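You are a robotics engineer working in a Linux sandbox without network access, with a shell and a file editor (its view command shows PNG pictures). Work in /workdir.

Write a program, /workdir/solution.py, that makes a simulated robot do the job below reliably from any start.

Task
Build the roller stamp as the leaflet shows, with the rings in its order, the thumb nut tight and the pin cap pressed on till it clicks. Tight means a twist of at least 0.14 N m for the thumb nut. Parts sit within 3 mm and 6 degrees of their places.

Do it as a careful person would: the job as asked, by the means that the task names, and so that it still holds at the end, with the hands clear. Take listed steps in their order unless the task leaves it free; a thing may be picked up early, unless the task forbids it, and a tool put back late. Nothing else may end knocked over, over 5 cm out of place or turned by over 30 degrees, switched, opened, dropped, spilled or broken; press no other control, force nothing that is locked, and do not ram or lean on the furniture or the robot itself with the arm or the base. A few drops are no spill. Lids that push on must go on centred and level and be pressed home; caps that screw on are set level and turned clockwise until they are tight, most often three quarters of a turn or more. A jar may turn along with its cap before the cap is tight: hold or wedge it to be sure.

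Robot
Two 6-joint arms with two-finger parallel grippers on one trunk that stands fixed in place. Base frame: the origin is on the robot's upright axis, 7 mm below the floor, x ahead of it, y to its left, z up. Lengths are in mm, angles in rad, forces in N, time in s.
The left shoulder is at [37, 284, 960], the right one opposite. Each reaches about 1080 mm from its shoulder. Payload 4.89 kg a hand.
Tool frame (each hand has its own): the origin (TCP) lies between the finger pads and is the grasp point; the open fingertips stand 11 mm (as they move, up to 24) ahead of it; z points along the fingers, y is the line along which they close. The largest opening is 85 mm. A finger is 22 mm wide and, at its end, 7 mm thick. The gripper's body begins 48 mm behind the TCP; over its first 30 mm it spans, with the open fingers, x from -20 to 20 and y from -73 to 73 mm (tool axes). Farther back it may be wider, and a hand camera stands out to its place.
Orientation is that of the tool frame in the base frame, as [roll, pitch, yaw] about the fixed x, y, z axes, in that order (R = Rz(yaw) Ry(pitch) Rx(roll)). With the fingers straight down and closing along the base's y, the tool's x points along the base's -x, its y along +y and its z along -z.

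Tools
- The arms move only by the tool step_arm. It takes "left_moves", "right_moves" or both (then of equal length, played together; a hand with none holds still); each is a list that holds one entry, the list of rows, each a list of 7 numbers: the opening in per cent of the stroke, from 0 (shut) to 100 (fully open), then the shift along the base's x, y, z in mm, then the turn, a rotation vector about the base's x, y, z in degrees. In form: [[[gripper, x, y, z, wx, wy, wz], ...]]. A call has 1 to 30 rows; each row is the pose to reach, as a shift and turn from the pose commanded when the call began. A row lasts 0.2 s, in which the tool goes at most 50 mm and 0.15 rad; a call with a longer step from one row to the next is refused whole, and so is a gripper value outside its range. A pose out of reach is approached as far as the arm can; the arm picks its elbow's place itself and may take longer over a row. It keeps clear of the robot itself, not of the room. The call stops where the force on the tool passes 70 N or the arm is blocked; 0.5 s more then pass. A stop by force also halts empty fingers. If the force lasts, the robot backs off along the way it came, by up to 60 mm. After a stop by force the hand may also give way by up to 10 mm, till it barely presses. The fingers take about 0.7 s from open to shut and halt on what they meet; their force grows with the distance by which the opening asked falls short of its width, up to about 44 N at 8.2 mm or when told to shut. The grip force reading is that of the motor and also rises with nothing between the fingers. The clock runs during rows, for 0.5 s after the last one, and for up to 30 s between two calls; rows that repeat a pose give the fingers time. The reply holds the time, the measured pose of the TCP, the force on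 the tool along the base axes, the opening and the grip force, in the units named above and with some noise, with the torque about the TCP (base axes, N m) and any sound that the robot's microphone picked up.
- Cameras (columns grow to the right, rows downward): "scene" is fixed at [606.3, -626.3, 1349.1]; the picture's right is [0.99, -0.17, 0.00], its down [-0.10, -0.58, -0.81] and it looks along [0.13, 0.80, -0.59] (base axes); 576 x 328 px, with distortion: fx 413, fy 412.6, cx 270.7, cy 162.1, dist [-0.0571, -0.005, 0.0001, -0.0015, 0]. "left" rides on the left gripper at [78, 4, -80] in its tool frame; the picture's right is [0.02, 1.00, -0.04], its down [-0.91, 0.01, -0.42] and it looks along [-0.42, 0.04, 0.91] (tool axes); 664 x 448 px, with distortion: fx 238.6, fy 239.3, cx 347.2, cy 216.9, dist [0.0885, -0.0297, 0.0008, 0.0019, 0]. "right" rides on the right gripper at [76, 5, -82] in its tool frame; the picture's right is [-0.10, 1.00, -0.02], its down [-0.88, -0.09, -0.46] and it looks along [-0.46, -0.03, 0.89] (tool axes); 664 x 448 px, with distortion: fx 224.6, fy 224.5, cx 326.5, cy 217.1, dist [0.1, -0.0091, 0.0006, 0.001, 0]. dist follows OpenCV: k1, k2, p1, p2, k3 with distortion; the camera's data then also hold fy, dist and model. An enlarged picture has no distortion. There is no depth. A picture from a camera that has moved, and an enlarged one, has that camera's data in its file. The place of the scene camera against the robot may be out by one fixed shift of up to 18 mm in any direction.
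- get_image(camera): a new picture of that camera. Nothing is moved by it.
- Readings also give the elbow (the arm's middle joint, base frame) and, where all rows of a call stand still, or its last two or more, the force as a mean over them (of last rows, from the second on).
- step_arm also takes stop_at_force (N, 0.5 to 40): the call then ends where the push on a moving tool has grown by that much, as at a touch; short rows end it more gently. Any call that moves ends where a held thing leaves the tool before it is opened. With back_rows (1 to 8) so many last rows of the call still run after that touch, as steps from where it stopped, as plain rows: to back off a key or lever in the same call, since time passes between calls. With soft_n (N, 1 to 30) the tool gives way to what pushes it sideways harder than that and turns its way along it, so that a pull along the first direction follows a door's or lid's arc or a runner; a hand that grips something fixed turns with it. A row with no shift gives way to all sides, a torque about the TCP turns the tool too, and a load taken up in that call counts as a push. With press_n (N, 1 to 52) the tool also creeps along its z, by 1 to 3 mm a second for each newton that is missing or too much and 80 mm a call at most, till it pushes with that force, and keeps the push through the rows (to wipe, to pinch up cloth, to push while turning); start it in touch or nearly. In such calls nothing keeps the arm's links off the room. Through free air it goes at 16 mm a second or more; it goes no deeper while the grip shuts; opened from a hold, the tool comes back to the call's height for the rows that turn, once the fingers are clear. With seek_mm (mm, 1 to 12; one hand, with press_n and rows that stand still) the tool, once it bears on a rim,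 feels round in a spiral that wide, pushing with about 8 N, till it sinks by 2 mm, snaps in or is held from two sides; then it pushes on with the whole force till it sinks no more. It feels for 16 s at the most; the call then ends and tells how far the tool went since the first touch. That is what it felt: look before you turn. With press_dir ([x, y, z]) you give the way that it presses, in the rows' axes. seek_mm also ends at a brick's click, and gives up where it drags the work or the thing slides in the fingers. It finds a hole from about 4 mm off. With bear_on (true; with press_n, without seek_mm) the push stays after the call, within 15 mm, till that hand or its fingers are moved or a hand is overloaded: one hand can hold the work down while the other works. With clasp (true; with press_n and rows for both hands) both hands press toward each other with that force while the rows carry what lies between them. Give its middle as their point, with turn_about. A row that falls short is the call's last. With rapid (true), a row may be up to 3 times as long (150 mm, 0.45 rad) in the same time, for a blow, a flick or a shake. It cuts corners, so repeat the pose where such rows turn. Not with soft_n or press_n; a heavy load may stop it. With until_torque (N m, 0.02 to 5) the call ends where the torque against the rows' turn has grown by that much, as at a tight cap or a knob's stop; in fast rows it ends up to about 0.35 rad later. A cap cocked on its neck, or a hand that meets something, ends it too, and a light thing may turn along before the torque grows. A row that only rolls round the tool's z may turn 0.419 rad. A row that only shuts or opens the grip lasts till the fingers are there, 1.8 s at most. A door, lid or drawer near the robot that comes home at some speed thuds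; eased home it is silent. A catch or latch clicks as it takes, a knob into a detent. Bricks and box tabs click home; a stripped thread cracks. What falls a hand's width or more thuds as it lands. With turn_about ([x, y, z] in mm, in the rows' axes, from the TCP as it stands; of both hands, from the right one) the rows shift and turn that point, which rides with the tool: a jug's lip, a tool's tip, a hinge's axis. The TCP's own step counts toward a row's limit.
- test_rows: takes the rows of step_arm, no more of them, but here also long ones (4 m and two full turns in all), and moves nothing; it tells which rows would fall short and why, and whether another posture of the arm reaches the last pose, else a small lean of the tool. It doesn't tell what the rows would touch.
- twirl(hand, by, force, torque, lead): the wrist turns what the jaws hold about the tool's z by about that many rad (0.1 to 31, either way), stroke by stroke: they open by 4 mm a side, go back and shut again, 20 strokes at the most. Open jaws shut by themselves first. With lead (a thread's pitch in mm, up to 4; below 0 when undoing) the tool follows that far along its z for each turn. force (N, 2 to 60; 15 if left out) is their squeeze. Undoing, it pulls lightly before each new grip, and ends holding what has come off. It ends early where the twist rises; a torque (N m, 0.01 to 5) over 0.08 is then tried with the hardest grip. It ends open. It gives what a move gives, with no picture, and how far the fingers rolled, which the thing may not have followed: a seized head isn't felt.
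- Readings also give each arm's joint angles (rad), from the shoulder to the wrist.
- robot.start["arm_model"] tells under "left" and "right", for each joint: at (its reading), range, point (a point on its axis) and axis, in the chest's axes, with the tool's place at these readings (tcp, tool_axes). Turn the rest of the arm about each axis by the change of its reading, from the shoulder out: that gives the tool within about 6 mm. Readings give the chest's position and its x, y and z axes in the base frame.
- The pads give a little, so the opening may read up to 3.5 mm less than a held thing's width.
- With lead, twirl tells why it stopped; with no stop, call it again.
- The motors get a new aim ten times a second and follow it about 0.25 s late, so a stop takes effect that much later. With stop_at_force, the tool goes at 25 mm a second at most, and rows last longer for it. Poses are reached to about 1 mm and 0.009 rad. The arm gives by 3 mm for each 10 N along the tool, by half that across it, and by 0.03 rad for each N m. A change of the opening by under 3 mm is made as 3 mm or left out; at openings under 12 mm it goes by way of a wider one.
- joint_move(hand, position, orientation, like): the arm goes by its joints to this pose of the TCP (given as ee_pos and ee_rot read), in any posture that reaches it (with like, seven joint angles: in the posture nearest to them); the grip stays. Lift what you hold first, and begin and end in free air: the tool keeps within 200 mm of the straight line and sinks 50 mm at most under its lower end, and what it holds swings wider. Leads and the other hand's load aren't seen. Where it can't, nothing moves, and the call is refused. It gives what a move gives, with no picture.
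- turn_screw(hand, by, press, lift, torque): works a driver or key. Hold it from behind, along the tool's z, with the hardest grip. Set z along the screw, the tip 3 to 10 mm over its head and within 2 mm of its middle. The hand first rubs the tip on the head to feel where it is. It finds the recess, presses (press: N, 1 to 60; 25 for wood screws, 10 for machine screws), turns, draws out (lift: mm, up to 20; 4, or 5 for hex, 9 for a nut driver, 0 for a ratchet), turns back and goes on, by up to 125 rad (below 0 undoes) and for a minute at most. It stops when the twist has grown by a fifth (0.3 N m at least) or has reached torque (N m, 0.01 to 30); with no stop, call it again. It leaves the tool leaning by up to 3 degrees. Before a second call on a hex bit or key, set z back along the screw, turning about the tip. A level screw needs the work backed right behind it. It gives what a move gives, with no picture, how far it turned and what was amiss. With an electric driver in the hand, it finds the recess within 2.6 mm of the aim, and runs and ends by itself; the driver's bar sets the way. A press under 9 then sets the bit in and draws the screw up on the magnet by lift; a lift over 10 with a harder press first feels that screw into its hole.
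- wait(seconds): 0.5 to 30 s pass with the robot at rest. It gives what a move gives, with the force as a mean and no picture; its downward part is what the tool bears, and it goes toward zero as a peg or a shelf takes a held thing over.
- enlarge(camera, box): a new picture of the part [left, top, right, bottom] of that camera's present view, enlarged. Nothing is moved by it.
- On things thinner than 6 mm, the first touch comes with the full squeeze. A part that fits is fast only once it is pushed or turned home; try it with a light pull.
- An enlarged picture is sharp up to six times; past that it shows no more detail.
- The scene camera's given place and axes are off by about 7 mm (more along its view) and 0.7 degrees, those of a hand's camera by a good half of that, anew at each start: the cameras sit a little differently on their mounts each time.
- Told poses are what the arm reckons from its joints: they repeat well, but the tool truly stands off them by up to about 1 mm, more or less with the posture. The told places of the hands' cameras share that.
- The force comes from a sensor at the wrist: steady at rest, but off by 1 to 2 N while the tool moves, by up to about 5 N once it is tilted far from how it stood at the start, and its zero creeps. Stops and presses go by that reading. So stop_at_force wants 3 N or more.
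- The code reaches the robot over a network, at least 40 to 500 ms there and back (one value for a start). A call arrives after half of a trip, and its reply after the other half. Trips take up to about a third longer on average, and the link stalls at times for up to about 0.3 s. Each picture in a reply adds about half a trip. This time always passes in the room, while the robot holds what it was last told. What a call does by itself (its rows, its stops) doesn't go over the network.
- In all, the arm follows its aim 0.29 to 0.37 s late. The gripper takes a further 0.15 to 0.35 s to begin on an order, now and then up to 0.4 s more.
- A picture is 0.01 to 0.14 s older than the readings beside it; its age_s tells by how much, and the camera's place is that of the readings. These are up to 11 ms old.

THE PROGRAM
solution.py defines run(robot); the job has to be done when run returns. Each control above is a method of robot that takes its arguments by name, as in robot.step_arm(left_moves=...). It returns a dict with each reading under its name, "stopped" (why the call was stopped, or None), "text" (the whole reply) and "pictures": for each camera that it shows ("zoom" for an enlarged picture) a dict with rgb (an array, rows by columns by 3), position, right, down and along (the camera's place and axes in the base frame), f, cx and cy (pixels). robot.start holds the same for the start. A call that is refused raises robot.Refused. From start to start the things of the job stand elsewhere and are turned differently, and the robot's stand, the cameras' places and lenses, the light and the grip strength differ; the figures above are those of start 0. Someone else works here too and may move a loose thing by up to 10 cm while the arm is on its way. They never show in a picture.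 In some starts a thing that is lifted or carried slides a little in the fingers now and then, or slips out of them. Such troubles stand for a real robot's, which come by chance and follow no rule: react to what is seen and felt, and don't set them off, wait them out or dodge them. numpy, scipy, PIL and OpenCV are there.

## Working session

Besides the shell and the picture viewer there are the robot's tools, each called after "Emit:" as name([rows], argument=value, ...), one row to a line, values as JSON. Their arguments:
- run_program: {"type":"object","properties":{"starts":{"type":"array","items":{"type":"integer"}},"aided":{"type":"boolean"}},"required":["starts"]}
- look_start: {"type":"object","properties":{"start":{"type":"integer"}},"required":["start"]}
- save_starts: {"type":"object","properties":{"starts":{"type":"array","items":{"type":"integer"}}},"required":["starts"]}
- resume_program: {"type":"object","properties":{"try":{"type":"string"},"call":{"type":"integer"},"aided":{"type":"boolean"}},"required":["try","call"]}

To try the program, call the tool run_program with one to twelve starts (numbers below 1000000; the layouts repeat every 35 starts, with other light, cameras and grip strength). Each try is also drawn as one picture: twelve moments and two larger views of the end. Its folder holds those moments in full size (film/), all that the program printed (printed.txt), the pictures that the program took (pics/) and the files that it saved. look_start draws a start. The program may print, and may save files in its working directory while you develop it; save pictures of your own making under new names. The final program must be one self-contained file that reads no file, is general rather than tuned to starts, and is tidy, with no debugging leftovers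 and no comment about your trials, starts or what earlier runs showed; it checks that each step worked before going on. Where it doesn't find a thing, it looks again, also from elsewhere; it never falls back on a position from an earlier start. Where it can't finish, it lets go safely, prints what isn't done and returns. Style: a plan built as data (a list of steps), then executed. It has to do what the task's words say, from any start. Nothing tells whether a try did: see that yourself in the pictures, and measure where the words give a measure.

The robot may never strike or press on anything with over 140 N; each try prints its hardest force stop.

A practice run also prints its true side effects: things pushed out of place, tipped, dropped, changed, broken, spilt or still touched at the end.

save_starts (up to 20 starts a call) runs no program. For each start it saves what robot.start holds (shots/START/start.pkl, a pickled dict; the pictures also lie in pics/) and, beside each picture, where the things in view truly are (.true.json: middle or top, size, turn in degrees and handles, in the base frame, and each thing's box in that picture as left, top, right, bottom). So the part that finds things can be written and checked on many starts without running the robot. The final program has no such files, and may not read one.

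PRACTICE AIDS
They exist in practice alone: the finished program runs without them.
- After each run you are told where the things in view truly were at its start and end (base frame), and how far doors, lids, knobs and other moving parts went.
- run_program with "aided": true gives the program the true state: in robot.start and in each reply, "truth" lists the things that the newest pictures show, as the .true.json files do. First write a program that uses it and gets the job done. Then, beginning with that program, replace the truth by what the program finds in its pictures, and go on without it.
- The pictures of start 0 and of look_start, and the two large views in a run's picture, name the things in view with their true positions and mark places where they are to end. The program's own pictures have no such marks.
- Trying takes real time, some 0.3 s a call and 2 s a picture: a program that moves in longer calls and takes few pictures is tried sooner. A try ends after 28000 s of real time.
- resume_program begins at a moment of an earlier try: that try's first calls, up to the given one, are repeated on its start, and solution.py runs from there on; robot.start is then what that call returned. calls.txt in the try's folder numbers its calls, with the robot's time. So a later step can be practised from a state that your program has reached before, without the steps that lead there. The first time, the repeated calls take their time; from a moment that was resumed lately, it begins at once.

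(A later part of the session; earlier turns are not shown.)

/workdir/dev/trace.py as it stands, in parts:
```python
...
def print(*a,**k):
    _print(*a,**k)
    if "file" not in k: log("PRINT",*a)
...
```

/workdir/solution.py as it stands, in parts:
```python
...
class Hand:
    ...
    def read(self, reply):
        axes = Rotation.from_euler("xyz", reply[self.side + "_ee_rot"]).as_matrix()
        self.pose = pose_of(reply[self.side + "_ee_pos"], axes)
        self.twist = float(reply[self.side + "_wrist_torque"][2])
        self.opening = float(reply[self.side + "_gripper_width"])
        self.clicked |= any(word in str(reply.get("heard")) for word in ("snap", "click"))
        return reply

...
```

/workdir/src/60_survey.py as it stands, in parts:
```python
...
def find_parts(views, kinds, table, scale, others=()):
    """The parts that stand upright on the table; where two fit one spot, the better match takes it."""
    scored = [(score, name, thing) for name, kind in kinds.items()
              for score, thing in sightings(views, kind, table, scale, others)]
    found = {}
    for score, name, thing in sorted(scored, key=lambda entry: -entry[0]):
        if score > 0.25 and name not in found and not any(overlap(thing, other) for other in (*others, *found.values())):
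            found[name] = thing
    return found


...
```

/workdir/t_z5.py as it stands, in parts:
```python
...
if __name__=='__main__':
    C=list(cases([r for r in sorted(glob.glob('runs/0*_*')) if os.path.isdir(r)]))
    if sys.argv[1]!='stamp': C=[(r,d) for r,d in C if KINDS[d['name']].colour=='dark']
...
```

```bash
cd /workdir && sed -i "s/if os.path.isdir(r)\]))/if os.path.isdir(r) and r>'runs\/025']))/" t_z5.py && cp solution_v5.py lib.py && python t_z5.py fit > o1.txt; cp lib_new.py lib.py; python t_z5.py fit > o2.txt; wc -l o1.txt o2.txt; paste o1.txt <(cut -c42- o2.txt) | grep -v "score 0.00.*score 0.00"
```

```text
  39 o1.txt
  39 o2.txt
  78 total
025_start13     241 ink roller  spot    8 score 0.57 err    1 tilt   27   27	 score 0.58 err    1 tilt   27   27
025_start13     261 pin cap     spot    3 score 0.54 err    1 tilt  177  180	 score 0.61 err    1 tilt  177  180
025_start13     270 pin cap     spot    3 score 0.60 err    1 tilt  172  180	 score 0.66 err    1 tilt  172  180
025_start13     279 pin cap     spot    4 score 0.59 err    1 tilt  175  180	 score 0.65 err    1 tilt  175  180
025_start13     288 pin cap     spot    4 score 0.53 err    1 tilt  175  180	 score 0.60 err    1 tilt  177  180
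025_start13     297 pin cap     spot    4 score 0.52 err    1 tilt  176  180	 score 0.59 err    1 tilt  175  180
025_start13     310 pin cap     spot    3 score 0.55 err    1 tilt   92   90	 score 0.54 err    1 tilt   87   90
025_start13     323 pin cap     spot    3 score 0.42 err    2 tilt   53   90	 score 0.45 err    2 tilt   90   90
025_start8      195 ink roller  spot    5 score 0.71 err    2 tilt   89   90	 score 0.72 err    2 tilt   89   90
025_start8      216 pin cap     spot    4 score 0.55 err    1 tilt    0    0	 score 0.73 err    1 tilt    0    0
026_start17     160 ink roller  spot   10 score 0.80 err    1 tilt   90   90	 score 0.79 err    1 tilt   90   90
026_start17     181 pin cap     spot    2 score 0.59 err    4 tilt  180  180	 score 0.65 err    4 tilt  180  180
026_start17     200 pin cap     spot    3 score 0.62 err    1 tilt  178  180	 score 0.71 err    1 tilt  179  180
026_start17     221 pin cap     spot    3 score 0.65 err    1 tilt  180  180	 score 0.72 err    1 tilt  180  180
026_start21     157 ink roller  spot    6 score 0.79 err    1 tilt   89   90	 score 0.77 err    1 tilt   89   90
026_start21     177 pin cap     spot    4 score 0.55 err    1 tilt  178  180	 score 0.64 err    1 tilt  178  180
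026_start21     191 pin cap     spot  151 score 0.29 err  155 tilt  149  180	 score 0.29 err  155 tilt  149  180
027_start1      137 pin cap     spot    5 score 0.65 err    1 tilt    0    0	 score 0.74 err    1 tilt    0    0
027_start24     119 pin cap     spot    4 score 0.68 err    1 tilt   91   90	 score 0.73 err    1 tilt   91   90
027_start8       87 ink roller  spot    3 score 0.77 err    1 tilt    0    0	 score 0.85 err    1 tilt    0    0
028_start149    120 ink roller  spot   12 score 0.74 err    1 tilt   89   90	 score 0.72 err    1 tilt   89   90
028_start149    132 ink roller  spot    5 score 0.72 err    1 tilt   89   90	 score 0.72 err    1 tilt   89   90
029_start154     97 pin cap     spot    3 score 0.61 err    2 tilt    0    0	 score 0.77 err    2 tilt    0    0
029_start160     95 ink roller  spot    6 score 0.59 err    0 tilt    0    0	 score 0.62 err    0 tilt    0    0
029_start165    112 pin cap     spot    4 score 0.59 err    1 tilt    0    0	 score 0.70 err    1 tilt    0    0
030_start155    121 pin cap     spot    3 score 0.68 err    1 tilt    0    0	 score 0.77 err    1 tilt    0    0
030_start168    119 ink roller  spot    4 score 0.61 err    2 tilt    0    0	 score 0.59 err    1 tilt    0    0
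037_start340    104 pin cap     spot    4 score 0.57 err    0 tilt    0    0	 score 0.71 err    0 tilt    0    0
```

```bash
cd /workdir && timeout 570 python t_z5.py stamp | cut -c1-20,41- | awk '!s[$1 $4]++' | head -70
```

```text
025_start13      41 5  mounted 0 [(np.float64(0.66), 0), (np.float64(0.22), 0), (np.float64(0.14), 199), (np.float64(0.07), 565)]
025_start8       26 5  mounted 0 [(np.float64(0.63), 1), (np.float64(0.21), 2), (np.float64(0.18), 117), (np.float64(0.15), 139)]
026_start17      32 0  mounted 0 [(np.float64(0.65), 1), (np.float64(0.25), 1), (np.float64(0.11), 137), (np.float64(0.1), 144)]
026_start21      34 5  mounted 0 [(np.float64(0.66), 2), (np.float64(0.22), 2), (np.float64(0.2), 2), (np.float64(0.13), 515)]
027_start1       49 0  mounted 1 [(np.float64(0.71), 1), (np.float64(0.17), 152), (np.float64(0.12), 156), (np.float64(0.11), 169)]
027_start13      31 0  mounted 0 [(np.float64(0.65), 1), (np.float64(0.21), 1), (np.float64(0.13), 190), (np.float64(0.07), 604)]
027_start24      57 0  mounted 4 [(np.float64(0.67), 1), (np.float64(0.2), 167), (np.float64(0.19), 253), (np.float64(0.09), 99)]
027_start8       87 0  mounted 7 [(np.float64(0.7), 1), (np.float64(0.21), 417), (np.float64(0.2), 388), (np.float64(0.17), 388)]
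028_start146     60 7  mounted 4 [(np.float64(0.69), 0), (np.float64(0.23), 6), (np.float64(0.13), 283), (np.float64(0.13), 156)]
028_start149     40 2  mounted 1 [(np.float64(0.7), 1), (np.float64(0.14), 189), (np.float64(0.12), 476), (np.float64(0.11), 489)]
028_start150     34 0  mounted 1 [(np.float64(0.66), 0), (np.float64(0.12), 94), (np.float64(0.11), 140), (np.float64(0.1), 157)]
029_start154     97 0  mounted 8 [(np.float64(0.66), 1), (np.float64(0.21), 530), (np.float64(0.2), 468), (np.float64(0.17), 284)]
029_start155     47 5  mounted 0 [(np.float64(0.64), 0), (np.float64(0.22), 0), (np.float64(0.19), 306), (np.float64(0.16), 327)]
029_start156     55 0  mounted 4 [(np.float64(0.69), 0), (np.float64(0.09), 147), (np.float64(0.08), 146), (np.float64(0.08), 147)]
029_start158     29 0  mounted 0 [(np.float64(0.59), 0), (np.float64(0.2), 1), (np.float64(0.13), 473), (np.float64(0.13), 256)]
029_start160     95 0  mounted 7 [(np.float64(0.69), 0), (np.float64(0.25), 623), (np.float64(0.12), 465), (np.float64(0.12), 419)]
029_start163     52 0  mounted 3 [(np.float64(0.67), 0), (np.float64(0.17), 286), (np.float64(0.12), 289), (np.float64(0.09), 131)]
029_start165     45 0  mounted 2 [(np.float64(0.68), 1), (np.float64(0.18), 668), (np.float64(0.14), 180), (np.float64(0.09), 197)]
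030_start155     36 0  mounted 1 [(np.float64(0.71), 0), (np.float64(0.12), 105), (np.float64(0.09), 111), (np.float64(0.08), 92)]
030_start166     27 0  mounted 0 [(np.float64(0.63), 1), (np.float64(0.22), 637), (np.float64(0.16), 377), (np.float64(0.09), 459)]
030_start168     39 5  mounted 1 [(np.float64(0.53), 0), (np.float64(0.27), 0), (np.float64(0.16), 35), (np.float64(0.1), 193)]
037_start307     61 0  mounted 3 [(np.float64(0.67), 0), (np.float64(0.16), 268), (np.float64(0.1), 196), (np.float64(0.09), 121)]
037_start318     47 0  mounted 1 [(np.float64(0.73), 0), (np.float64(0.2), 13), (np.float64(0.16), 142), (np.float64(0.09), 110)]
037_start330     42 0  mounted 2 [(np.float64(0.68), 0), (np.float64(0.14), 230), (np.float64(0.12), 110), (np.float64(0.08), 103)]
037_start340    104 0  mounted 8 [(np.float64(0.65), 2), (np.float64(0.17), 506), (np.float64(0.15), 514), (np.float64(0.14), 672)]
037_start357     45 0  mounted 2 [(np.float64(0.64), 0), (np.float64(0.12), 331), (np.float64(0.12), 187), (np.float64(0.09), 329)]
037_start359     49 0  mounted 2 [(np.float64(0.65), 1), (np.float64(0.17), 488), (np.float64(0.11), 112), (np.float64(0.09), 110)]
039_start159     35 0  mounted 1 [(np.float64(0.73), 0), (np.float64(0.32), 0), (np.float64(0.11), 155), (np.float64(0.09), 95)]
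039_start6307    43 0  mounted 2 [(np.float64(0.68), 0), (np.float64(0.23), 454), (np.float64(0.1), 192), (np.float64(0.09), 184)]
```

```bash
cd /workdir && grep -n "score > 0.25 and name not in found\|score > 0.33 and name not in found" src/60_survey.py; sed -i 's/if score > 0.25 and name not in found/if score > 0.33 and name not in found/' src/60_survey.py && ./build.sh && diff solution_v5.py solution.py; python -m py_compile solution.py && echo ok; cat build.sh chk.py
```

```text
145:        if score > 0.25 and name not in found and not any(overlap(thing, other) for other in (*others, *found.values())):
820a821
>     black = (red > -0.05) & (red < 0.38) & (blue > -0.08) & (blue < 0.4) & (light < -0.6)
830c831
<         "dark": grey & (light < 0.1),
---
>         "dark": black | (grey & (light < 0.1)),
934c935
<         if score > 0.25 and name not in found and not any(overlap(thing, other) for other in (*others, *found.values())):
---
>         if score > 0.33 and name not in found and not any(overlap(thing, other) for other in (*others, *found.values())):
1329c1330,1333
<     """Where a part may have gone: lumps of its colour that are new and rest on something, and then the posts."""
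---
>     """Where a part may have gone: lumps of its colour that are new and rest on something, and then the posts.
> 
>     A part that has not been seen before needn't be new, but has to lie amid bare table.
>     """
1336c1340,1341
<     new = np.maximum(filled - 1.5 * before, 0) if name in bench.first_places else filled
---
>     free = ndimage.uniform_filter((bench.clutter == 0) * 1.0, int(size)) > 0.4
>     new = np.maximum(filled - 1.5 * before, 0) if name in bench.first_places else filled * free[..., None]
ok
#!/bin/bash
cd /workdir; cat src/*.py "$@" > solution.py; python -c "import ast;ast.parse(open('solution.py').read())"; cat src/*.py > lib.py
import sys, glob, json, os
import numpy as np
from PIL import Image, ImageDraw
tiles=[]
for d in sys.argv[1:]:
    pics=sorted(glob.glob(d+'/pics/*.png'), key=lambda p:int(os.path.basename(p).split('_')[0]))
    # the leaflet view: the hand picture that looks most level
    best=None
    for p in pics:
        if p.endswith('left.png') or p.endswith('right.png'):
            j=json.load(open(p[:-4]+'.json'))
            a=j['along']
            if best is None or a[0]>best[0]: best=(a[0],p)
    zooms=[p for p in pics if p.endswith('zoom.png')]
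    a=Image.open(best[1]).convert('RGB').crop((130,20,590,300))
    b=Image.open(zooms[-2]).convert('RGB').resize((415,280))
    t=Image.new('RGB',(875,296)); t.paste(a,(0,16)); t.paste(b,(460,16))
    ImageDraw.Draw(t).text((4,2), d+'  '+open(d+'/printed.txt').read().strip().split('\n')[-1][-45:], fill='yellow')
    tiles.append(t)
n=len(tiles); tiles=[t.resize((600,203)) for t in tiles]; im=Image.new("RGB",(1800,203*((n+2)//3)))
for i,t in enumerate(tiles): im.paste(t,((i%3)*600,(i//3)*203))
im.save('m3.png')
```

Emit:
run_program(starts=[140003,150011,160027,170002,180016,190029,200005,210023,220031,230012,240020,250034])

```text
start 140003: the program ran to its end; ended at 861 s after 482 calls; force stops 0; side effects: none; picture: runs/043_start140003/film.png
truly, at the start (base frame, mm): roller stamp handle middle [878.0, -44.0, 782.0], turned -20.0 degrees; roller hub middle [906.0, 63.0, 768.0], turned -76.0 degrees; blue bone ring middle [811.0, -93.0, 748.0], turned -68.0 degrees; green dot ring middle [714.0, -85.0, 748.0], turned 19.0 degrees; yellow paw ring middle [906.0, 161.0, 748.0], turned 48.0 degrees; red heart ring middle [841.0, 136.0, 748.0], turned -79.0 degrees; side disc middle [954.0, -183.0, 747.0], turned -23.0 degrees; ink roller middle [932.0, -124.0, 769.0], turned -6.0 degrees; thumb nut middle [810.0, -197.0, 750.0], turned 30.0 degrees; pin cap middle [785.0, 165.0, 750.0], turned -24.0 degrees; battery lamp middle [793.0, 316.0, 778.0], turned -109.0 degrees; yellow baby t-shirt middle [869.0, -421.0, 765.0], its own corners (two of the hem, then the upper outer ends) [[840.0, -468.0, 744.0], [812.0, -407.0, 744.0], [841.0, -373.0, 743.0], [934.0, -501.0, 743.0]], the middle of its top edge [862.0, -392.0, 772.0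], 28% lying open
truly, at the end (base frame, mm): roller stamp handle middle [737.0, 45.0, 782.0], turned -70.0 degrees; blue bone ring middle [748.0, 14.0, 761.0], turned -134.0 degrees; green dot ring middle [748.0, 14.0, 772.0], turned -14.0 degrees; yellow paw ring middle [748.0, 14.0, 784.0], turned -74.0 degrees; red heart ring middle [748.0, 14.0, 795.0], turned -134.0 degrees; side disc middle [749.0, 15.0, 805.0], turned 96.0 degrees; ink roller middle [761.0, -22.0, 777.0], turned 79.0 degrees; thumb nut middle [748.0, 14.0, 818.0], turned 15.0 degrees; pin cap middle [761.0, -23.0, 811.0], turned -85.0 degrees; battery lamp middle [793.0, 316.0, 778.0], turned -109.0 degrees; yellow baby t-shirt middle [869.0, -421.0, 765.0], its own corners (two of the hem, then the upper outer ends) [[840.0, -468.0, 744.0], [812.0, -407.0, 744.0], [841.0, -373.0, 743.0], [934.0, -501.0, 743.0]], the middle of its top edge [862.0, -392.0, 772.0], 28% lying open; panel rack middle [824.0, 597.0, 752.0], turned -86.0 degrees
Setback in the step 'set the thumb nut on the thread': the right hand was stopped: stopped in row 5 (right hand): the held thing left the tool; the commanded pose is now the measured one.
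The thumb nut took a twist of 0.24 N m.
The roller stamp is built, with its rings in the order blue, green, yellow, red.

start 150011: the program ran to its end; ended at 766 s after 399 calls; force stops 0; side effects: none; picture: runs/043_start150011/film.png
truly, at the start (base frame, mm): roller stamp handle middle [890.0, 58.0, 787.0], turned -2.0 degrees; roller hub middle [929.0, -105.0, 773.0], turned 167.0 degrees; blue bone ring middle [779.0, -155.0, 754.0], turned 55.0 degrees; red heart ring middle [694.0, -82.0, 754.0], turned -94.0 degrees; yellow paw ring middle [763.0, 164.0, 754.0], turned 156.0 degrees; green dot ring middle [767.0, -86.0, 754.0], turned -173.0 degrees; side disc middle [877.0, -150.0, 752.0], turned 10.0 degrees; ink roller middle [664.0, 125.0, 774.0], turned -133.0 degrees; thumb nut middle [851.0, -75.0, 755.0], turned -172.0 degrees; pin cap middle [759.0, -7.0, 755.0], turned 43.0 degrees; battery lamp middle [746.0, 293.0, 784.0], turned -73.0 degrees
truly, at the end (base frame, mm): roller stamp handle middle [705.0, 45.0, 787.0], turned 90.0 degrees; roller hub middle [704.0, 76.0, 781.0], turned 179.0 degrees; blue bone ring middle [705.0, 76.0, 766.0], turned 179.0 degrees; red heart ring middle [705.0, 76.0, 777.0], turned -61.0 degrees; yellow paw ring middle [704.0, 77.0, 789.0], turned 59.0 degrees; green dot ring middle [705.0, 76.0, 800.0], turned -121.0 degrees; side disc middle [705.0, 77.0, 810.0], turned 56.0 degrees; ink roller middle [705.0, 116.0, 782.0], turned 157.0 degrees; thumb nut middle [705.0, 77.0, 822.0], turned -27.0 degrees; pin cap middle [704.0, 115.0, 816.0], turned -27.0 degrees; battery lamp middle [746.0, 293.0, 784.0], turned -73.0 degrees; light box case middle [803.0, 439.0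, 795.0], turned -77.0 degrees; yellow baby t-shirt middle [883.0, -421.0, 771.0], its own corners (two of the hem, then the upper outer ends) [[858.0, -470.0, 750.0], [824.0, -412.0, 750.0], [851.0, -375.0, 749.0], [954.0, -496.0, 749.0]], the middle of its top edge [873.0, -393.0, 778.0], 28% lying open; light box lid middle [868.0, 266.0, 763.0], turned -100.0 degrees
The thumb nut took a twist of 0.24 N m.
The roller stamp is built, with its rings in the order blue, red, yellow, green.

start 160027: the program ran to its end; ended at 782 s after 449 calls; force stops 0; side effects: none; picture: runs/043_start160027/film.png
truly, at the start (base frame, mm): roller stamp handle middle [725.0, -101.0, 771.0], turned -7.0 degrees; roller hub middle [752.0, 62.0, 757.0], turned -109.0 degrees; green dot ring middle [723.0, -168.0, 737.0], turned 147.0 degrees; red heart ring middle [908.0, -175.0, 737.0], turned -25.0 degrees; yellow paw ring middle [877.0, 33.0, 737.0], turned 71.0 degrees; blue bone ring middle [651.0, -371.0, 737.0], turned -101.0 degrees; side disc middle [620.0, -222.0, 736.0], turned 46.0 degrees; ink roller middle [679.0, -276.0, 758.0], turned 132.0 degrees; thumb nut middle [614.0, -119.0, 739.0], turned 25.0 degrees; pin cap middle [743.0, 235.0, 739.0], turned -176.0 degrees; battery lamp middle [651.0, 207.0, 766.0], turned -110.0 degrees; yellow baby t-shirt middle [774.0, -537.0, 754.0], its own corners (two of the hem, then the upper outer ends) [[743.0, -582.0, 733.0], [717.0, -519.0, 733.0], [748.0, -487.0, 732.0], [834.0, -620.0, 732.0]], the middle of its top edge [769.0, -507.0, 761.0], 28% lying open; light box lid middle [848.0, 154.0, 746.0], turned -104.0 degrees
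truly, at the end (base frame, mm): roller stamp handle middle [688.0, -18.0, 771.0], turned -59.0 degrees; green dot ring middle [704.0, -46.0, 750.0], turned -133.0 degrees; red heart ring middle [704.0, -46.0, 761.0], turned 47.0 degrees; yellow paw ring middle [705.0, -46.0, 773.0], turned 107.0 degrees; blue bone ring middle [705.0, -46.0, 785.0], turned -133.0 degrees; side disc middle [705.0, -46.0, 795.0], turned 6.0 degrees; ink roller middle [725.0, -80.0, 766.0], turned 70.0 degrees; thumb nut middle [705.0, -46.0, 807.0], turned 146.0 degrees; pin cap middle [725.0, -80.0, 800.0], turned 118.0 degrees; battery lamp middle [651.0, 207.0, 766.0], turned -110.0 degrees; white diffuser middle [798.0, 473.0, 775.0], turned -90.0 degrees; yellow baby t-shirt middle [774.0, -537.0, 754.0], its own corners (two of the hem, then the upper outer ends) [[743.0, -582.0, 733.0], [717.0, -519.0, 733.0], [748.0, -487.0, 732.0], [834.0, -620.0, 732.0]], the middle of its top edge [769.0, -507.0, 761.0], 28% lying open; brown dog layer middle [826.0, 473.0, 775.0], turned -90.0 degrees; panel rack middle [812.0, 473.0, 741.0], turned -90.0 degrees; clear pane middle [854.0, 473.0, 775.0], turned -90.0 degrees; light box case middle [869.0, 324.0, 776.0], turned -84.0 degrees
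The thumb nut took a twist of 0.18 N m.
The roller stamp is built, with its rings in the order green, red, yellow, blue.

start 170002: the program ran to its end; ended at 747 s after 407 calls; force stops 0; side effects: none; picture: runs/043_start170002/film.png
truly, at the start (base frame, mm): roller stamp handle middle [725.0, -101.0, 771.0], turned -7.0 degrees; roller hub middle [752.0, 62.0, 757.0], turned -109.0 degrees; green dot ring middle [723.0, -168.0, 737.0], turned 147.0 degrees; red heart ring middle [908.0, -175.0, 737.0], turned -25.0 degrees; yellow paw ring middle [877.0, 33.0, 737.0], turned 71.0 degrees; blue bone ring middle [651.0, -371.0, 737.0], turned -101.0 degrees; side disc middle [620.0, -222.0, 736.0], turned 46.0 degrees; ink roller middle [679.0, -276.0, 758.0], turned 132.0 degrees; thumb nut middle [614.0, -119.0, 739.0], turned 25.0 degrees; pin cap middle [743.0, 235.0, 739.0], turned -176.0 degrees; battery lamp middle [651.0, 207.0, 766.0], turned -110.0 degrees; yellow baby t-shirt middle [774.0, -537.0, 754.0], its own corners (two of the hem, then the upper outer ends) [[743.0, -582.0, 733.0], [717.0, -519.0, 733.0], [748.0, -487.0, 732.0], [834.0, -620.0, 732.0]], the middle of its top edge [769.0, -507.0, 761.0], 28% lying open; light box lid middle [848.0, 154.0, 746.0], turned -104.0 degrees; red kennel layer middle [714.0, 473.0, 775.0], turned -90.0 degrees; green grass layer middle [742.0, 473.0, 775.0], turned -90.0 degrees; light box case middle [869.0, 324.0, 776.0], turned -84.0 degrees
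truly, at the end (base frame, mm): roller stamp handle middle [688.0, -19.0, 771.0], turned -60.0 degrees; green dot ring middle [704.0, -47.0, 750.0], turned -120.0 degrees; red heart ring middle [704.0, -47.0, 761.0], turned 60.0 degrees; yellow paw ring middle [704.0, -47.0, 773.0], turned 0.0 degrees; blue bone ring middle [704.0, -47.0, 785.0], turned -119.0 degrees; side disc middle [705.0, -47.0, 795.0], turned 10.0 degrees; ink roller middle [724.0, -81.0, 766.0], turned 72.0 degrees; thumb nut middle [704.0, -47.0, 807.0], turned 147.0 degrees; pin cap middle [724.0, -81.0, 800.0], turned 120.0 degrees; red kennel layer middle [714.0, 473.0, 775.0], turned -90.0 degrees; green grass layer middle [742.0, 473.0, 775.0], turned -90.0 degrees; battery lamp middle [651.0, 207.0, 766.0], turned -110.0 degrees; teal tree layer middle [770.0, 473.0, 775.0], turned -90.0 degrees; white diffuser middle [798.0, 473.0, 775.0], turned -90.0 degrees; yellow baby t-shirt middle [774.0, -537.0, 754.0], its own corners (two of the hem, then the upper outer ends) [[743.0, -582.0, 733.0], [717.0, -519.0, 733.0], [748.0, -487.0, 732.0], [834.0, -620.0, 732.0]], the middle of its top edge [769.0, -507.0, 761.0], 28% lying open; brown dog layer middle [826.0, 473.0, 775.0], turned -90.0 degrees
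The thumb nut took a twist of 0.24 N m.
The roller stamp is built, with its rings in the order green, red, yellow, blue.

start 180016: the program ran to its end; ended at 813 s after 458 calls; force stops 0; side effects: none; picture: runs/043_start180016/film.png
truly, at the start (base frame, mm): roller stamp handle middle [814.0, 222.0, 780.0], turned 0.0 degrees; roller hub middle [752.0, 27.0, 766.0], turned 134.0 degrees; red heart ring middle [850.0, 120.0, 746.0], turned -78.0 degrees; blue bone ring middle [670.0, -122.0, 746.0], turned 175.0 degrees; yellow paw ring middle [883.0, -35.0, 746.0], turned 16.0 degrees; green dot ring middle [752.0, 115.0, 746.0], turned -168.0 degrees; side disc middle [650.0, 51.0, 744.0], turned 1.0 degrees; ink roller middle [855.0, 63.0, 767.0], turned 6.0 degrees; thumb nut middle [617.0, 248.0, 747.0], turned 13.0 degrees; pin cap middle [688.0, 130.0, 747.0], turned 97.0 degrees; battery lamp middle [642.0, 352.0, 777.0], turned -46.0 degrees; light box lid middle [797.0, 352.0, 755.0], turned -99.0 degrees; light box case middle [768.0, 519.0, 787.0], turned -92.0 degrees; red kennel layer middle [615.0, 663.0, 786.0], turned -86.0 degrees; green grass layer middle [644.0, 665.0, 786.0], turned -86.0 degrees; white diffuser middle [703.0, 669.0, 786.0], turned -86.0 degrees
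truly, at the end (base frame, mm): roller stamp handle middle [608.0, 119.0, 780.0], turned 79.0 degrees; roller hub middle [614.0, 151.0, 774.0], turned -180.0 degrees; red heart ring middle [614.0, 151.0, 759.0], turned 120.0 degrees; blue bone ring middle [614.0, 151.0, 770.0], turned -120.0 degrees; yellow paw ring middle [614.0, 151.0, 782.0], turned 60.0 degrees; green dot ring middle [614.0, 151.0, 793.0], turned -120.0 degrees; side disc middle [614.0, 151.0, 804.0], turned 48.0 degrees; ink roller middle [622.0, 190.0, 775.0], turned 96.0 degrees; thumb nut middle [614.0, 151.0, 816.0], turned 12.0 degrees; pin cap middle [622.0, 190.0, 809.0], turned 14.0 degrees; battery lamp middle [642.0, 352.0, 777.0], turned -46.0 degrees; light box case middle [768.0, 519.0, 787.0], turned -92.0 degrees; light box lid middle [797.0, 352.0, 755.0], turned -99.0 degrees; yellow baby t-shirt middle [818.0, -344.0, 762.0], its own corners (two of the hem, then the upper outer ends) [[794.0, -393.0, 742.0], [759.0, -336.0, 742.0], [785.0, -299.0, 741.0], [890.0, -418.0, 741.0]], the middle of its top edge [808.0, -316.0, 770.0], 28% lying open
Setback in the step 'lay the handle where both hands can work on it': the handle is no longer where it was.
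The thumb nut took a twist of 0.22 N m.
The roller stamp is built, with its rings in the order red, blue, yellow, green.

start 190029: the program ran to its end; ended at 833 s after 453 calls; force stops 0; side effects: none; picture: runs/043_start190029/film.png
truly, at the start (base frame, mm): roller stamp handle middle [748.0, 33.0, 774.0], turned -90.0 degrees; roller hub middle [770.0, -141.0, 760.0], turned -78.0 degrees; green dot ring middle [695.0, 180.0, 740.0], turned 36.0 degrees; red heart ring middle [686.0, -237.0, 740.0], turned 3.0 degrees; yellow paw ring middle [904.0, 16.0, 740.0], turned 101.0 degrees; blue bone ring middle [675.0, -10.0, 740.0], turned -144.0 degrees; side disc middle [879.0, -184.0, 738.0], turned 141.0 degrees; ink roller middle [928.0, -211.0, 761.0], turned 94.0 degrees; thumb nut middle [805.0, -219.0, 741.0], turned 48.0 degrees; pin cap middle [923.0, 122.0, 741.0], turned -26.0 degrees; battery lamp middle [737.0, 312.0, 770.0], turned -77.0 degrees; light box case middle [854.0, 379.0, 780.0], turned -79.0 degrees; light box lid middle [843.0, 190.0, 749.0], turned -121.0 degrees; red kennel layer middle [761.0, 560.0, 779.0], turned -96.0 degrees; yellow baby t-shirt middle [818.0, -473.0, 756.0], its own corners (two of the hem, then the upper outer ends) [[788.0, -519.0, 735.0], [761.0, -457.0, 735.0], [791.0, -424.0, 735.0], [880.0, -555.0, 735.0]], the middle of its top edge [812.0, -444.0, 764.0], 28% lying open; green grass layer middle [790.0, 557.0, 779.0], turned -96.0 degrees
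truly, at the end (base frame, mm): roller stamp handle middle [731.0, 43.0, 774.0], turned -60.0 degrees; green dot ring middle [747.0, 14.0, 753.0], turned 0.0 degrees; red heart ring middle [748.0, 14.0, 764.0], turned -59.0 degrees; yellow paw ring middle [747.0, 14.0, 776.0], turned 60.0 degrees; blue bone ring middle [748.0, 14.0, 788.0], turned -180.0 degrees; side disc middle [748.0, 14.0, 799.0], turned 111.0 degrees; ink roller middle [768.0, -21.0, 769.0], turned 33.0 degrees; thumb nut middle [748.0, 14.0, 812.0], turned -134.0 degrees; pin cap middle [768.0, -21.0, 804.0], turned 17.0 degrees; battery lamp middle [737.0, 312.0, 770.0], turned -77.0 degrees; red kennel layer middle [761.0, 560.0, 779.0], turned -96.0 degrees; green grass layer middle [790.0, 557.0, 779.0], turned -96.0 degrees; yellow baby t-shirt middle [818.0, -473.0, 756.0], its own corners (two of the hem, then the upper outer ends) [[788.0, -519.0, 735.0], [761.0, -457.0, 735.0], [791.0, -424.0, 735.0], [880.0, -555.0, 735.0]], the middle of its top edge [812.0, -444.0, 764.0], 28% lying open; light box case middle [854.0, 379.0, 780.0], turned -79.0 degrees; teal tree layer middle [819.0, 554.0, 779.0], turned -96.0 degrees; white diffuser middle [848.0, 551.0, 779.0], turned -96.0 degrees
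The thumb nut took a twist of 0.24 N m.
The roller stamp is built, with its rings in the order green, red, yellow, blue.

start 200005: the program ran to its end; ended at 1066 s after 484 calls; force stops 0; side effects: none; picture: runs/043_start200005/film.png
truly, at the start (base frame, mm): roller stamp handle middle [832.0, -150.0, 783.0], turned 176.0 degrees; roller hub middle [645.0, -291.0, 769.0], turned -90.0 degrees; blue bone ring middle [637.0, -84.0, 749.0], turned 30.0 degrees; red heart ring middle [944.0, -2.0, 749.0], turned -47.0 degrees; yellow paw ring middle [846.0, -31.0, 749.0], turned -161.0 degrees; green dot ring middle [722.0, 76.0, 749.0], turned -124.0 degrees; side disc middle [825.0, -315.0, 747.0], turned -162.0 degrees; ink roller middle [711.0, -235.0, 770.0], turned 73.0 degrees; thumb nut middle [766.0, 138.0, 750.0], turned -120.0 degrees; pin cap middle [692.0, -61.0, 750.0], turned -3.0 degrees; battery lamp middle [770.0, 216.0, 777.0], turned -73.0 degrees; light box lid middle [876.0, 135.0, 757.0], turned -92.0 degrees; yellow baby t-shirt middle [783.0, -552.0, 765.0], its own corners (two of the hem, then the upper outer ends) [[750.0, -596.0, 744.0], [727.0, -533.0, 744.0], [760.0, -501.0, 744.0], [840.0, -638.0, 744.0]], the middle of its top edge [779.0, -523.0, 773.0], 28% lying open; light box case middle [913.0, 307.0, 788.0], turned -103.0 degrees
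truly, at the end (base frame, mm): roller stamp handle middle [755.0, -63.0, 783.0], turned 99.0 degrees; roller hub middle [749.0, -31.0, 777.0], turned -1.0 degrees; blue bone ring middle [749.0, -31.0, 762.0], turned 120.0 degrees; red heart ring middle [749.0, -31.0, 773.0], turned 60.0 degrees; yellow paw ring middle [749.0, -32.0, 785.0], turned 119.0 degrees; green dot ring middle [749.0, -32.0, 797.0], turned -121.0 degrees; side disc middle [749.0, -31.0, 807.0], turned -105.0 degrees; ink roller middle [743.0, 9.0, 778.0], turned -10.0 degrees; thumb nut middle [749.0, -31.0, 820.0], turned 177.0 degrees; pin cap middle [743.0, 9.0, 813.0], turned 77.0 degrees; red kennel layer middle [785.0, 474.0, 787.0], turned -97.0 degrees; green grass layer middle [812.0, 470.0, 787.0], turned -97.0 degrees; battery lamp middle [770.0, 216.0, 777.0], turned -73.0 degrees; yellow baby t-shirt middle [783.0, -552.0, 765.0], its own corners (two of the hem, then the upper outer ends) [[750.0, -596.0, 744.0], [727.0, -533.0, 744.0], [760.0, -501.0, 744.0], [840.0, -638.0, 744.0]], the middle of its top edge [779.0, -523.0, 773.0], 28% lying open; teal tree layer middle [840.0, 467.0, 787.0], turned -97.0 degrees; white diffuser middle [868.0, 464.0, 787.0], turned -97.0 degrees
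Setback in the step 'put the hub on the axle': the hub is no longer where it was.
Setback in the step 'put the hub on the axle': the hub is no longer where it was.
The thumb nut took a twist of 0.24 N m.
The roller stamp is built, with its rings in the order blue, red, yellow, green.

start 210023: the program ran to its end; ended at 935 s after 440 calls; force stops 0; side effects: none; picture: runs/043_start210023/film.png
truly, at the start (base frame, mm): roller stamp handle middle [768.0, 3.0, 780.0], turned -93.0 degrees; roller hub middle [852.0, 115.0, 766.0], turned 59.0 degrees; red heart ring middle [715.0, 157.0, 747.0], turned -34.0 degrees; green dot ring middle [782.0, -128.0, 747.0], turned 141.0 degrees; yellow paw ring middle [903.0, -70.0, 747.0], turned 48.0 degrees; blue bone ring middle [638.0, 55.0, 747.0], turned -89.0 degrees; side disc middle [804.0, -199.0, 746.0], turned 16.0 degrees; ink roller middle [636.0, -118.0, 767.0], turned -20.0 degrees; thumb nut middle [794.0, 183.0, 749.0], turned 97.0 degrees; pin cap middle [604.0, -41.0, 749.0], turned 130.0 degrees; battery lamp middle [648.0, 285.0, 779.0], turned -93.0 degrees; yellow baby t-shirt middle [829.0, -392.0, 764.0], its own corners (two of the hem, then the upper outer ends) [[805.0, -442.0, 743.0], [770.0, -384.0, 743.0], [796.0, -347.0, 742.0], [902.0, -465.0, 743.0]], the middle of its top edge [819.0, -364.0, 771.0], 28% lying open; light box case middle [739.0, 467.0, 790.0], turned -81.0 degrees; light box lid middle [807.0, 319.0, 757.0], turned -87.0 degrees; red kennel layer middle [590.0, 623.0, 789.0], turned -83.0 degrees; green grass layer middle [620.0, 627.0, 789.0], turned -83.0 degrees
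truly, at the end (base frame, mm): roller stamp handle middle [755.0, 17.0, 780.0], turned -100.0 degrees; roller hub middle [750.0, -14.0, 774.0], turned 59.0 degrees; red heart ring middle [750.0, -14.0, 759.0], turned -121.0 degrees; green dot ring middle [750.0, -14.0, 770.0], turned 179.0 degrees; yellow paw ring middle [750.0, -14.0, 782.0], turned 119.0 degrees; blue bone ring middle [750.0, -14.0, 793.0], turned -61.0 degrees; side disc middle [750.0, -14.0, 803.0], turned 60.0 degrees; ink roller middle [743.0, -52.0, 775.0], turned 38.0 degrees; thumb nut middle [750.0, -14.0, 815.0], turned -138.0 degrees; pin cap middle [743.0, -52.0, 808.0], turned -170.0 degrees; battery lamp middle [648.0, 285.0, 779.0], turned -93.0 degrees; light box case middle [739.0, 467.0, 790.0], turned -81.0 degrees; green grass layer middle [620.0, 627.0, 789.0], turned -83.0 degrees; teal tree layer middle [650.0, 630.0, 789.0], turned -83.0 degrees; white diffuser middle [680.0, 634.0, 789.0], turned -83.0 degrees; yellow baby t-shirt middle [829.0, -392.0, 764.0], its own corners (two of the hem, then the upper outer ends) [[805.0, -442.0, 743.0], [770.0, -384.0, 743.0], [796.0, -347.0, 742.0], [902.0, -465.0, 743.0]], the middle of its top edge [819.0, -364.0, 771.0], 28% lying open
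The thumb nut took a twist of 0.21 N m.
The roller stamp is built, with its rings in the order red, green, yellow, blue.

start 220031: the program ran to its end; ended at 774 s after 429 calls; force stops 0; side effects: none; picture: runs/043_start220031/film.png
truly, at the start (base frame, mm): roller stamp handle middle [707.0, 272.0, 786.0], turned -76.0 degrees; roller hub middle [940.0, 259.0, 773.0], turned 171.0 degrees; green dot ring middle [832.0, 209.0, 755.0], turned 51.0 degrees; red heart ring middle [781.0, -59.0, 755.0], turned 152.0 degrees; yellow paw ring middle [959.0, 137.0, 755.0], turned 134.0 degrees; blue bone ring middle [861.0, -127.0, 755.0], turned 30.0 degrees; side disc middle [833.0, 104.0, 754.0], turned -136.0 degrees; ink roller middle [912.0, 111.0, 774.0], turned -175.0 degrees; thumb nut middle [765.0, 17.0, 757.0], turned -50.0 degrees; pin cap middle [839.0, 19.0, 757.0], turned -105.0 degrees; battery lamp middle [691.0, 418.0, 785.0], turned -78.0 degrees; yellow baby t-shirt middle [876.0, -326.0, 772.0], its own corners (two of the hem, then the upper outer ends) [[852.0, -375.0, 752.0], [818.0, -317.0, 752.0], [844.0, -280.0, 751.0], [948.0, -401.0, 751.0]], the middle of its top edge [867.0, -298.0, 780.0], 28% lying open; light box lid middle [847.0, 342.0, 764.0], turned -71.0 degrees; red kennel layer middle [675.0, 662.0, 794.0], turned -71.0 degrees; light box case middle [876.0, 533.0, 795.0], turned -84.0 degrees
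truly, at the end (base frame, mm): roller stamp handle middle [682.0, 148.0, 786.0], turned -79.0 degrees; roller hub middle [688.0, 119.0, 781.0], turned -179.0 degrees; green dot ring middle [688.0, 119.0, 767.0], turned 1.0 degrees; red heart ring middle [688.0, 119.0, 777.0], turned -119.0 degrees; yellow paw ring middle [688.0, 119.0, 788.0], turned -59.0 degrees; blue bone ring middle [688.0, 119.0, 799.0], turned 121.0 degrees; side disc middle [688.0, 119.0, 808.0], turned 180.0 degrees; ink roller middle [695.0, 84.0, 782.0], turned 128.0 degrees; thumb nut middle [688.0, 119.0, 819.0], turned -129.0 degrees; pin cap middle [695.0, 84.0, 813.0], turned -175.0 degrees; battery lamp middle [691.0, 418.0, 785.0], turned -78.0 degrees; red kennel layer middle [675.0, 662.0, 794.0], turned -71.0 degrees; green grass layer middle [702.0, 671.0, 794.0], turned -71.0 degrees; light box lid middle [847.0, 342.0, 764.0], turned -71.0 degrees; teal tree layer middle [728.0, 681.0, 794.0], turned -71.0 degrees; yellow baby t-shirt middle [876.0, -326.0, 772.0], its own corners (two of the hem, then the upper outer ends) [[852.0, -375.0, 752.0], [818.0, -317.0, 752.0], [844.0, -280.0, 751.0], [948.0, -401.0, 751.0]], the middle of its top edge [867.0, -298.0, 780.0], 28% lying open
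The thumb nut took a twist of 0.24 N m.
The roller stamp is built, with its rings in the order green, red, yellow, blue.

start 230012: the program ran to its end; ended at 828 s after 427 calls; force stops 0; side effects: none; picture: runs/043_start230012/film.png
truly, at the start (base frame, mm): roller stamp handle middle [820.0, 87.0, 773.0], turned -69.0 degrees; roller hub middle [727.0, 94.0, 759.0], turned 83.0 degrees; blue bone ring middle [764.0, -69.0, 741.0], turned 168.0 degrees; red heart ring middle [707.0, 180.0, 741.0], turned -6.0 degrees; yellow paw ring middle [933.0, 55.0, 741.0], turned 168.0 degrees; green dot ring middle [840.0, -81.0, 741.0], turned 167.0 degrees; side disc middle [677.0, -62.0, 739.0], turned -86.0 degrees; ink roller middle [635.0, 135.0, 760.0], turned -11.0 degrees; thumb nut middle [647.0, 24.0, 742.0], turned 3.0 degrees; pin cap middle [672.0, 271.0, 742.0], turned -22.0 degrees; yellow baby t-shirt middle [867.0, -344.0, 757.0], its own corners (two of the hem, then the upper outer ends) [[844.0, -394.0, 737.0], [808.0, -337.0, 737.0], [833.0, -300.0, 736.0], [941.0, -416.0, 736.0]], the middle of its top edge [856.0, -316.0, 765.0], 28% lying open; battery lamp middle [683.0, 345.0, 771.0], turned -70.0 degrees; light box lid middle [793.0, 347.0, 750.0], turned -82.0 degrees
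truly, at the end (base frame, mm): roller stamp handle middle [785.0, 59.0, 773.0], turned -98.0 degrees; blue bone ring middle [781.0, 29.0, 753.0], turned -149.0 degrees; red heart ring middle [781.0, 29.0, 763.0], turned -89.0 degrees; yellow paw ring middle [780.0, 28.0, 774.0], turned 91.0 degrees; green dot ring middle [780.0, 28.0, 785.0], turned -149.0 degrees; side disc middle [780.0, 28.0, 795.0], turned -129.0 degrees; ink roller middle [775.0, -8.0, 768.0], turned 52.0 degrees; thumb nut middle [780.0, 28.0, 807.0], turned 33.0 degrees; pin cap middle [775.0, -9.0, 800.0], turned -148.0 degrees; battery lamp middle [683.0, 345.0, 771.0], turned -70.0 degrees; light box lid middle [793.0, 347.0, 750.0], turned -82.0 degrees; yellow baby t-shirt middle [867.0, -344.0, 757.0], its own corners (two of the hem, then the upper outer ends) [[844.0, -394.0, 737.0], [808.0, -337.0, 737.0], [833.0, -300.0, 736.0], [941.0, -416.0, 736.0]], the middle of its top edge [856.0, -316.0, 765.0], 28% lying open
The thumb nut took a twist of 0.19 N m.
The roller stamp is built, with its rings in the order blue, red, yellow, green.

start 240020: the program ran to its end; ended at 1011 s after 562 calls; force stops 0; side effects: none; picture: runs/043_start240020/film.png
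truly, at the start (base frame, mm): roller stamp handle middle [864.0, 95.0, 770.0], turned 176.0 degrees; roller hub middle [967.0, 193.0, 756.0], turned -178.0 degrees; red heart ring middle [863.0, -21.0, 736.0], turned -122.0 degrees; green dot ring middle [809.0, -135.0, 736.0], turned -145.0 degrees; yellow paw ring middle [855.0, 255.0, 736.0], turned 59.0 degrees; blue bone ring middle [897.0, -86.0, 736.0], turned 51.0 degrees; side disc middle [730.0, 164.0, 735.0], turned 91.0 degrees; ink roller middle [775.0, 300.0, 757.0], turned 28.0 degrees; thumb nut middle [951.0, -12.0, 738.0], turned -2.0 degrees; pin cap middle [785.0, -10.0, 738.0], turned 6.0 degrees; battery lamp middle [720.0, 404.0, 767.0], turned -87.0 degrees
truly, at the end (base frame, mm): roller stamp handle middle [734.0, -1.0, 770.0], turned 90.0 degrees; roller hub middle [733.0, 31.0, 764.0], turned 174.0 degrees; red heart ring middle [733.0, 31.0, 749.0], turned 174.0 degrees; green dot ring middle [733.0, 31.0, 761.0], turned -66.0 degrees; yellow paw ring middle [733.0, 31.0, 772.0], turned -6.0 degrees; blue bone ring middle [733.0, 31.0, 784.0], turned 114.0 degrees; side disc middle [734.0, 31.0, 794.0], turned 42.0 degrees; ink roller middle [734.0, 71.0, 765.0], turned -67.0 degrees; thumb nut middle [733.0, 31.0, 807.0], turned -92.0 degrees; pin cap middle [733.0, 71.0, 800.0], turned 125.0 degrees; battery lamp middle [720.0, 404.0, 767.0], turned -87.0 degrees; red kennel layer middle [735.0, 688.0, 777.0], turned -86.0 degrees; light box lid middle [877.0, 383.0, 746.0], turned -97.0 degrees
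Setback in the step 'put ring 1 on the hub': the left hand was stopped: stopped in row 1 (left hand): the held thing left the tool; the commanded pose is now the measured one.
Setback in the step 'tighten the thumb nut': the thumb nut does not show clearly.
The thumb nut took a twist of 0.31 N m.
The roller stamp is built, with its rings in the order red, green, yellow, blue.

start 250034: the program ran to its end; ended at 761 s after 419 calls; force stops 0; side effects: none; picture: runs/043_start250034/film.png
truly, at the start (base frame, mm): roller stamp handle middle [835.0, 48.0, 771.0], turned 173.0 degrees; roller hub middle [794.0, -42.0, 757.0], turned 158.0 degrees; blue bone ring middle [881.0, 183.0, 737.0], turned -169.0 degrees; red heart ring middle [705.0, 98.0, 737.0], turned 80.0 degrees; yellow paw ring middle [770.0, -120.0, 737.0], turned 8.0 degrees; green dot ring middle [799.0, 180.0, 737.0], turned -120.0 degrees; side disc middle [682.0, -158.0, 736.0], turned -20.0 degrees; ink roller middle [625.0, 4.0, 758.0], turned -93.0 degrees; thumb nut middle [848.0, -99.0, 739.0], turned -151.0 degrees; pin cap middle [644.0, 182.0, 739.0], turned -59.0 degrees; battery lamp middle [676.0, 275.0, 767.0], turned -23.0 degrees; light box lid middle [811.0, 303.0, 746.0], turned -105.0 degrees; yellow baby t-shirt middle [811.0, -401.0, 754.0], its own corners (two of the hem, then the upper outer ends) [[784.0, -448.0, 733.0], [753.0, -388.0, 733.0], [782.0, -353.0, 732.0], [878.0, -479.0, 732.0]], the middle of its top edge [803.0, -372.0, 761.0], 28% lying open; light box case middle [807.0, 466.0, 777.0], turned -90.0 degrees; red kennel layer middle [647.0, 603.0, 776.0], turned -85.0 degrees; white diffuser middle [733.0, 610.0, 776.0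], turned -85.0 degrees
truly, at the end (base frame, mm): roller stamp handle middle [705.0, -29.0, 771.0], turned 59.0 degrees; roller hub middle [722.0, -1.0, 765.0], turned 119.0 degrees; blue bone ring middle [722.0, -2.0, 750.0], turned 119.0 degrees; red heart ring middle [722.0, -2.0, 761.0], turned 119.0 degrees; yellow paw ring middle [722.0, -2.0, 773.0], turned -1.0 degrees; green dot ring middle [722.0, -1.0, 784.0], turned -121.0 degrees; side disc middle [721.0, -1.0, 794.0], turned 17.0 degrees; ink roller middle [742.0, 33.0, 766.0], turned -59.0 degrees; thumb nut middle [721.0, -1.0, 807.0], turned -112.0 degrees; pin cap middle [742.0, 33.0, 800.0], turned 15.0 degrees; battery lamp middle [676.0, 275.0, 767.0], turned -23.0 degrees; red kennel layer middle [647.0, 603.0, 776.0], turned -85.0 degrees; green grass layer middle [676.0, 605.0, 776.0], turned -85.0 degrees; teal tree layer middle [704.0, 607.0, 776.0], turned -85.0 degrees; light box case middle [807.0, 466.0, 777.0], turned -90.0 degrees; yellow baby t-shirt middle [811.0, -401.0, 754.0], its own corners (two of the hem, then the upper outer ends) [[784.0, -448.0, 733.0], [753.0, -388.0, 733.0], [782.0, -353.0, 732.0], [878.0, -479.0, 732.0]], the middle of its top edge [803.0, -372.0, 761.0], 28% lying open
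Setback in the step 'lay the handle where both hands can work on it': the handle is no longer where it was.
The thumb nut took a twist of 0.23 N m.
The roller stamp is built, with its rings in the order blue, red, yellow, green.
```

```bash
cd /workdir && rm -rf src_v6 && cp -r src src_v6 && cp solution.py solution_v6.py && python chk.py runs/043_* && python - <<'EOF'
import glob,os
for d in sorted(glob.glob('runs/043_*')):
    fs=sorted(glob.glob(d+'/pics/*.png'),key=lambda p:int(os.path.basename(p).split('_')[0]))
    print(d[14:],''.join(f.split('_')[-1][0] for f in fs).replace('z','.'), 'clicks', open(d+'/calls.txt').read().count('click'))
EOF
head -5 runs/043_start240020/calls.txt | cut -c1-200
```

```text
140003 slrll..rr..lllrrrrl.....................................................lllrrr........................................ clicks 0
150011 slrll..rr..lllrrrrl.................................................................................. clicks 0
160027 slrll..rr..lllrrrrl...................................................................................... clicks 0
170002 slrll..rr..lllrrrrl................................................................................... clicks 0
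180016 slrll..rr..lllrrrrl.lllrrr.................................................................................... clicks 0
190029 slrll..rr..lllrrrrl......................................................................................... clicks 0
200005 slrll..rr..lllrrrrl.....lllrrr....lllrrr................................................................................... clicks 0
210023 slrll..rr..lllrrrrl................................................................................... clicks 0
220031 slrll..rr..lllrrrrl...................................................................................... clicks 0
230012 slrll..rr..lllrrrrl................................................................................. clicks 0
240020 slrll..rr..lllrrrrl.....................lllrrr..................lllrrr................................................................... clicks 0
250034 slrll..rr..lllrrrrl.lllrrr................................................................................. clicks 0
1 1.2 s step_arm
2 3.5 s step_arm
3 3.6 s get_image
4 3.8 s get_image
5 6.8 s enlarge
```

View /workdir/m3.png

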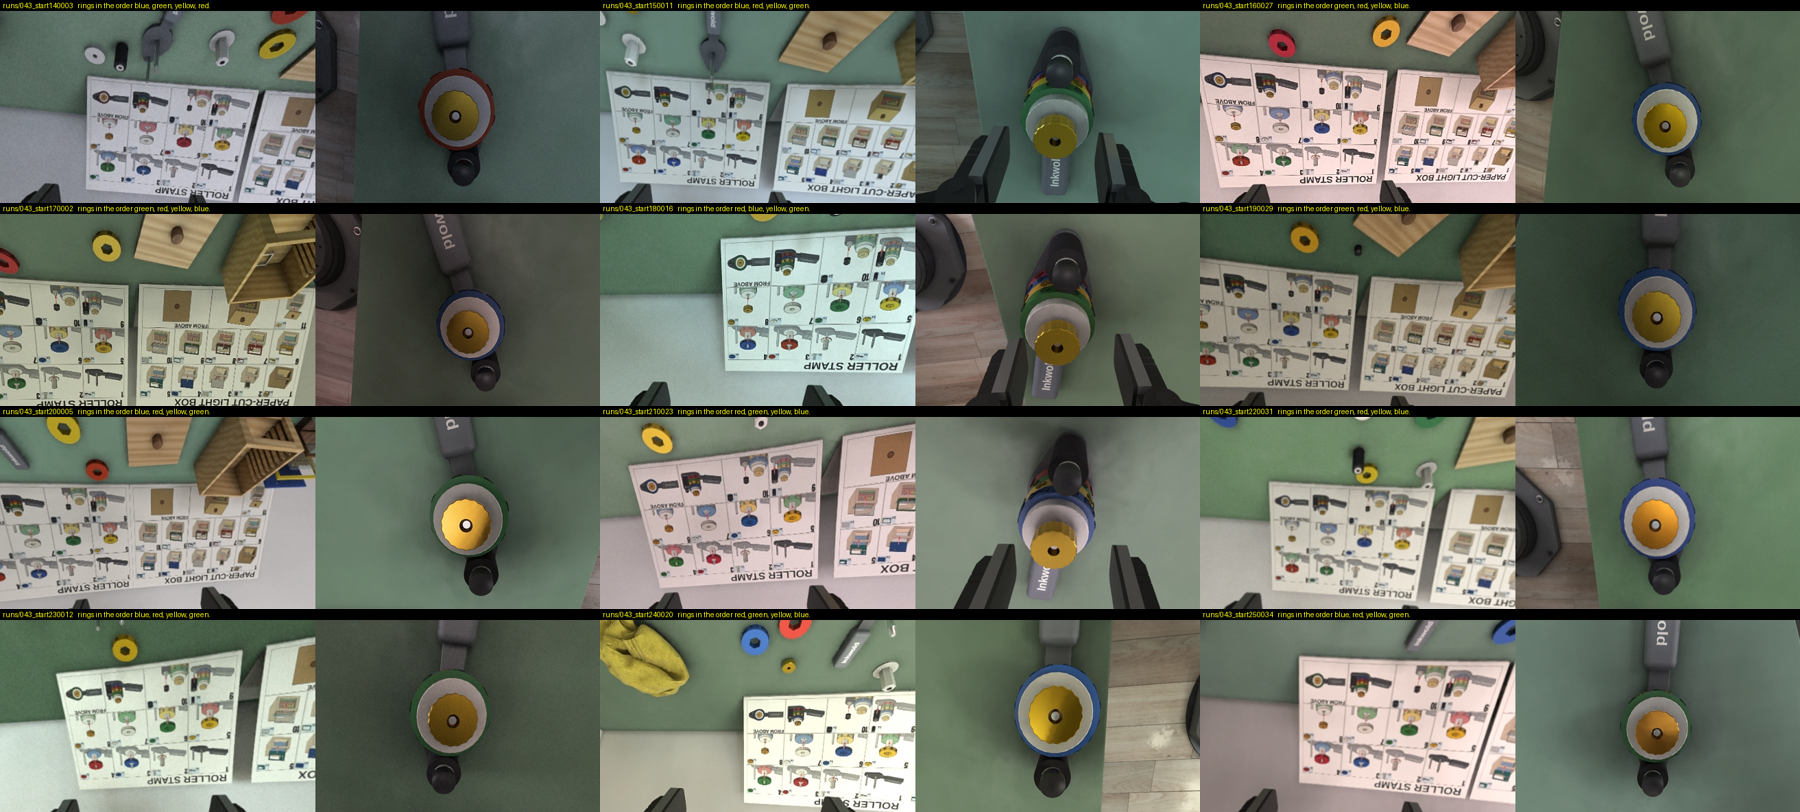

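```bash
cd /workdir && python - <<'EOF'
import glob,os,cv2,numpy as np
num=lambda p:int(os.path.basename(p).split('_')[0])
def sheet(fs,out,cols=8,w=230):
    ims=[]
    for f in fs:
        i=cv2.resize(cv2.imread(f),(w,int(w*.7)),interpolation=cv2.INTER_AREA)[::-1,::-1].copy(); cv2.putText(i,str(num(f)),(3,14),0,0.5,(0,255,255),1); ims.append(i)
    while len(ims)%cols: ims.append(ims[0]*0)
    cv2.imwrite(out,np.vstack([np.hstack(ims[r:r+cols]) for r in range(0,len(ims),cols)]))
a=sorted(glob.glob('runs/043_start240020/pics/*.png'),key=num); b=sorted(glob.glob('runs/043_start200005/pics/*.png'),key=num)
sheet(a[-44:-12]+b[19:24]+b[28:34]+b[38:43],'m2.png')
EOF
```

```text
(no output)
```

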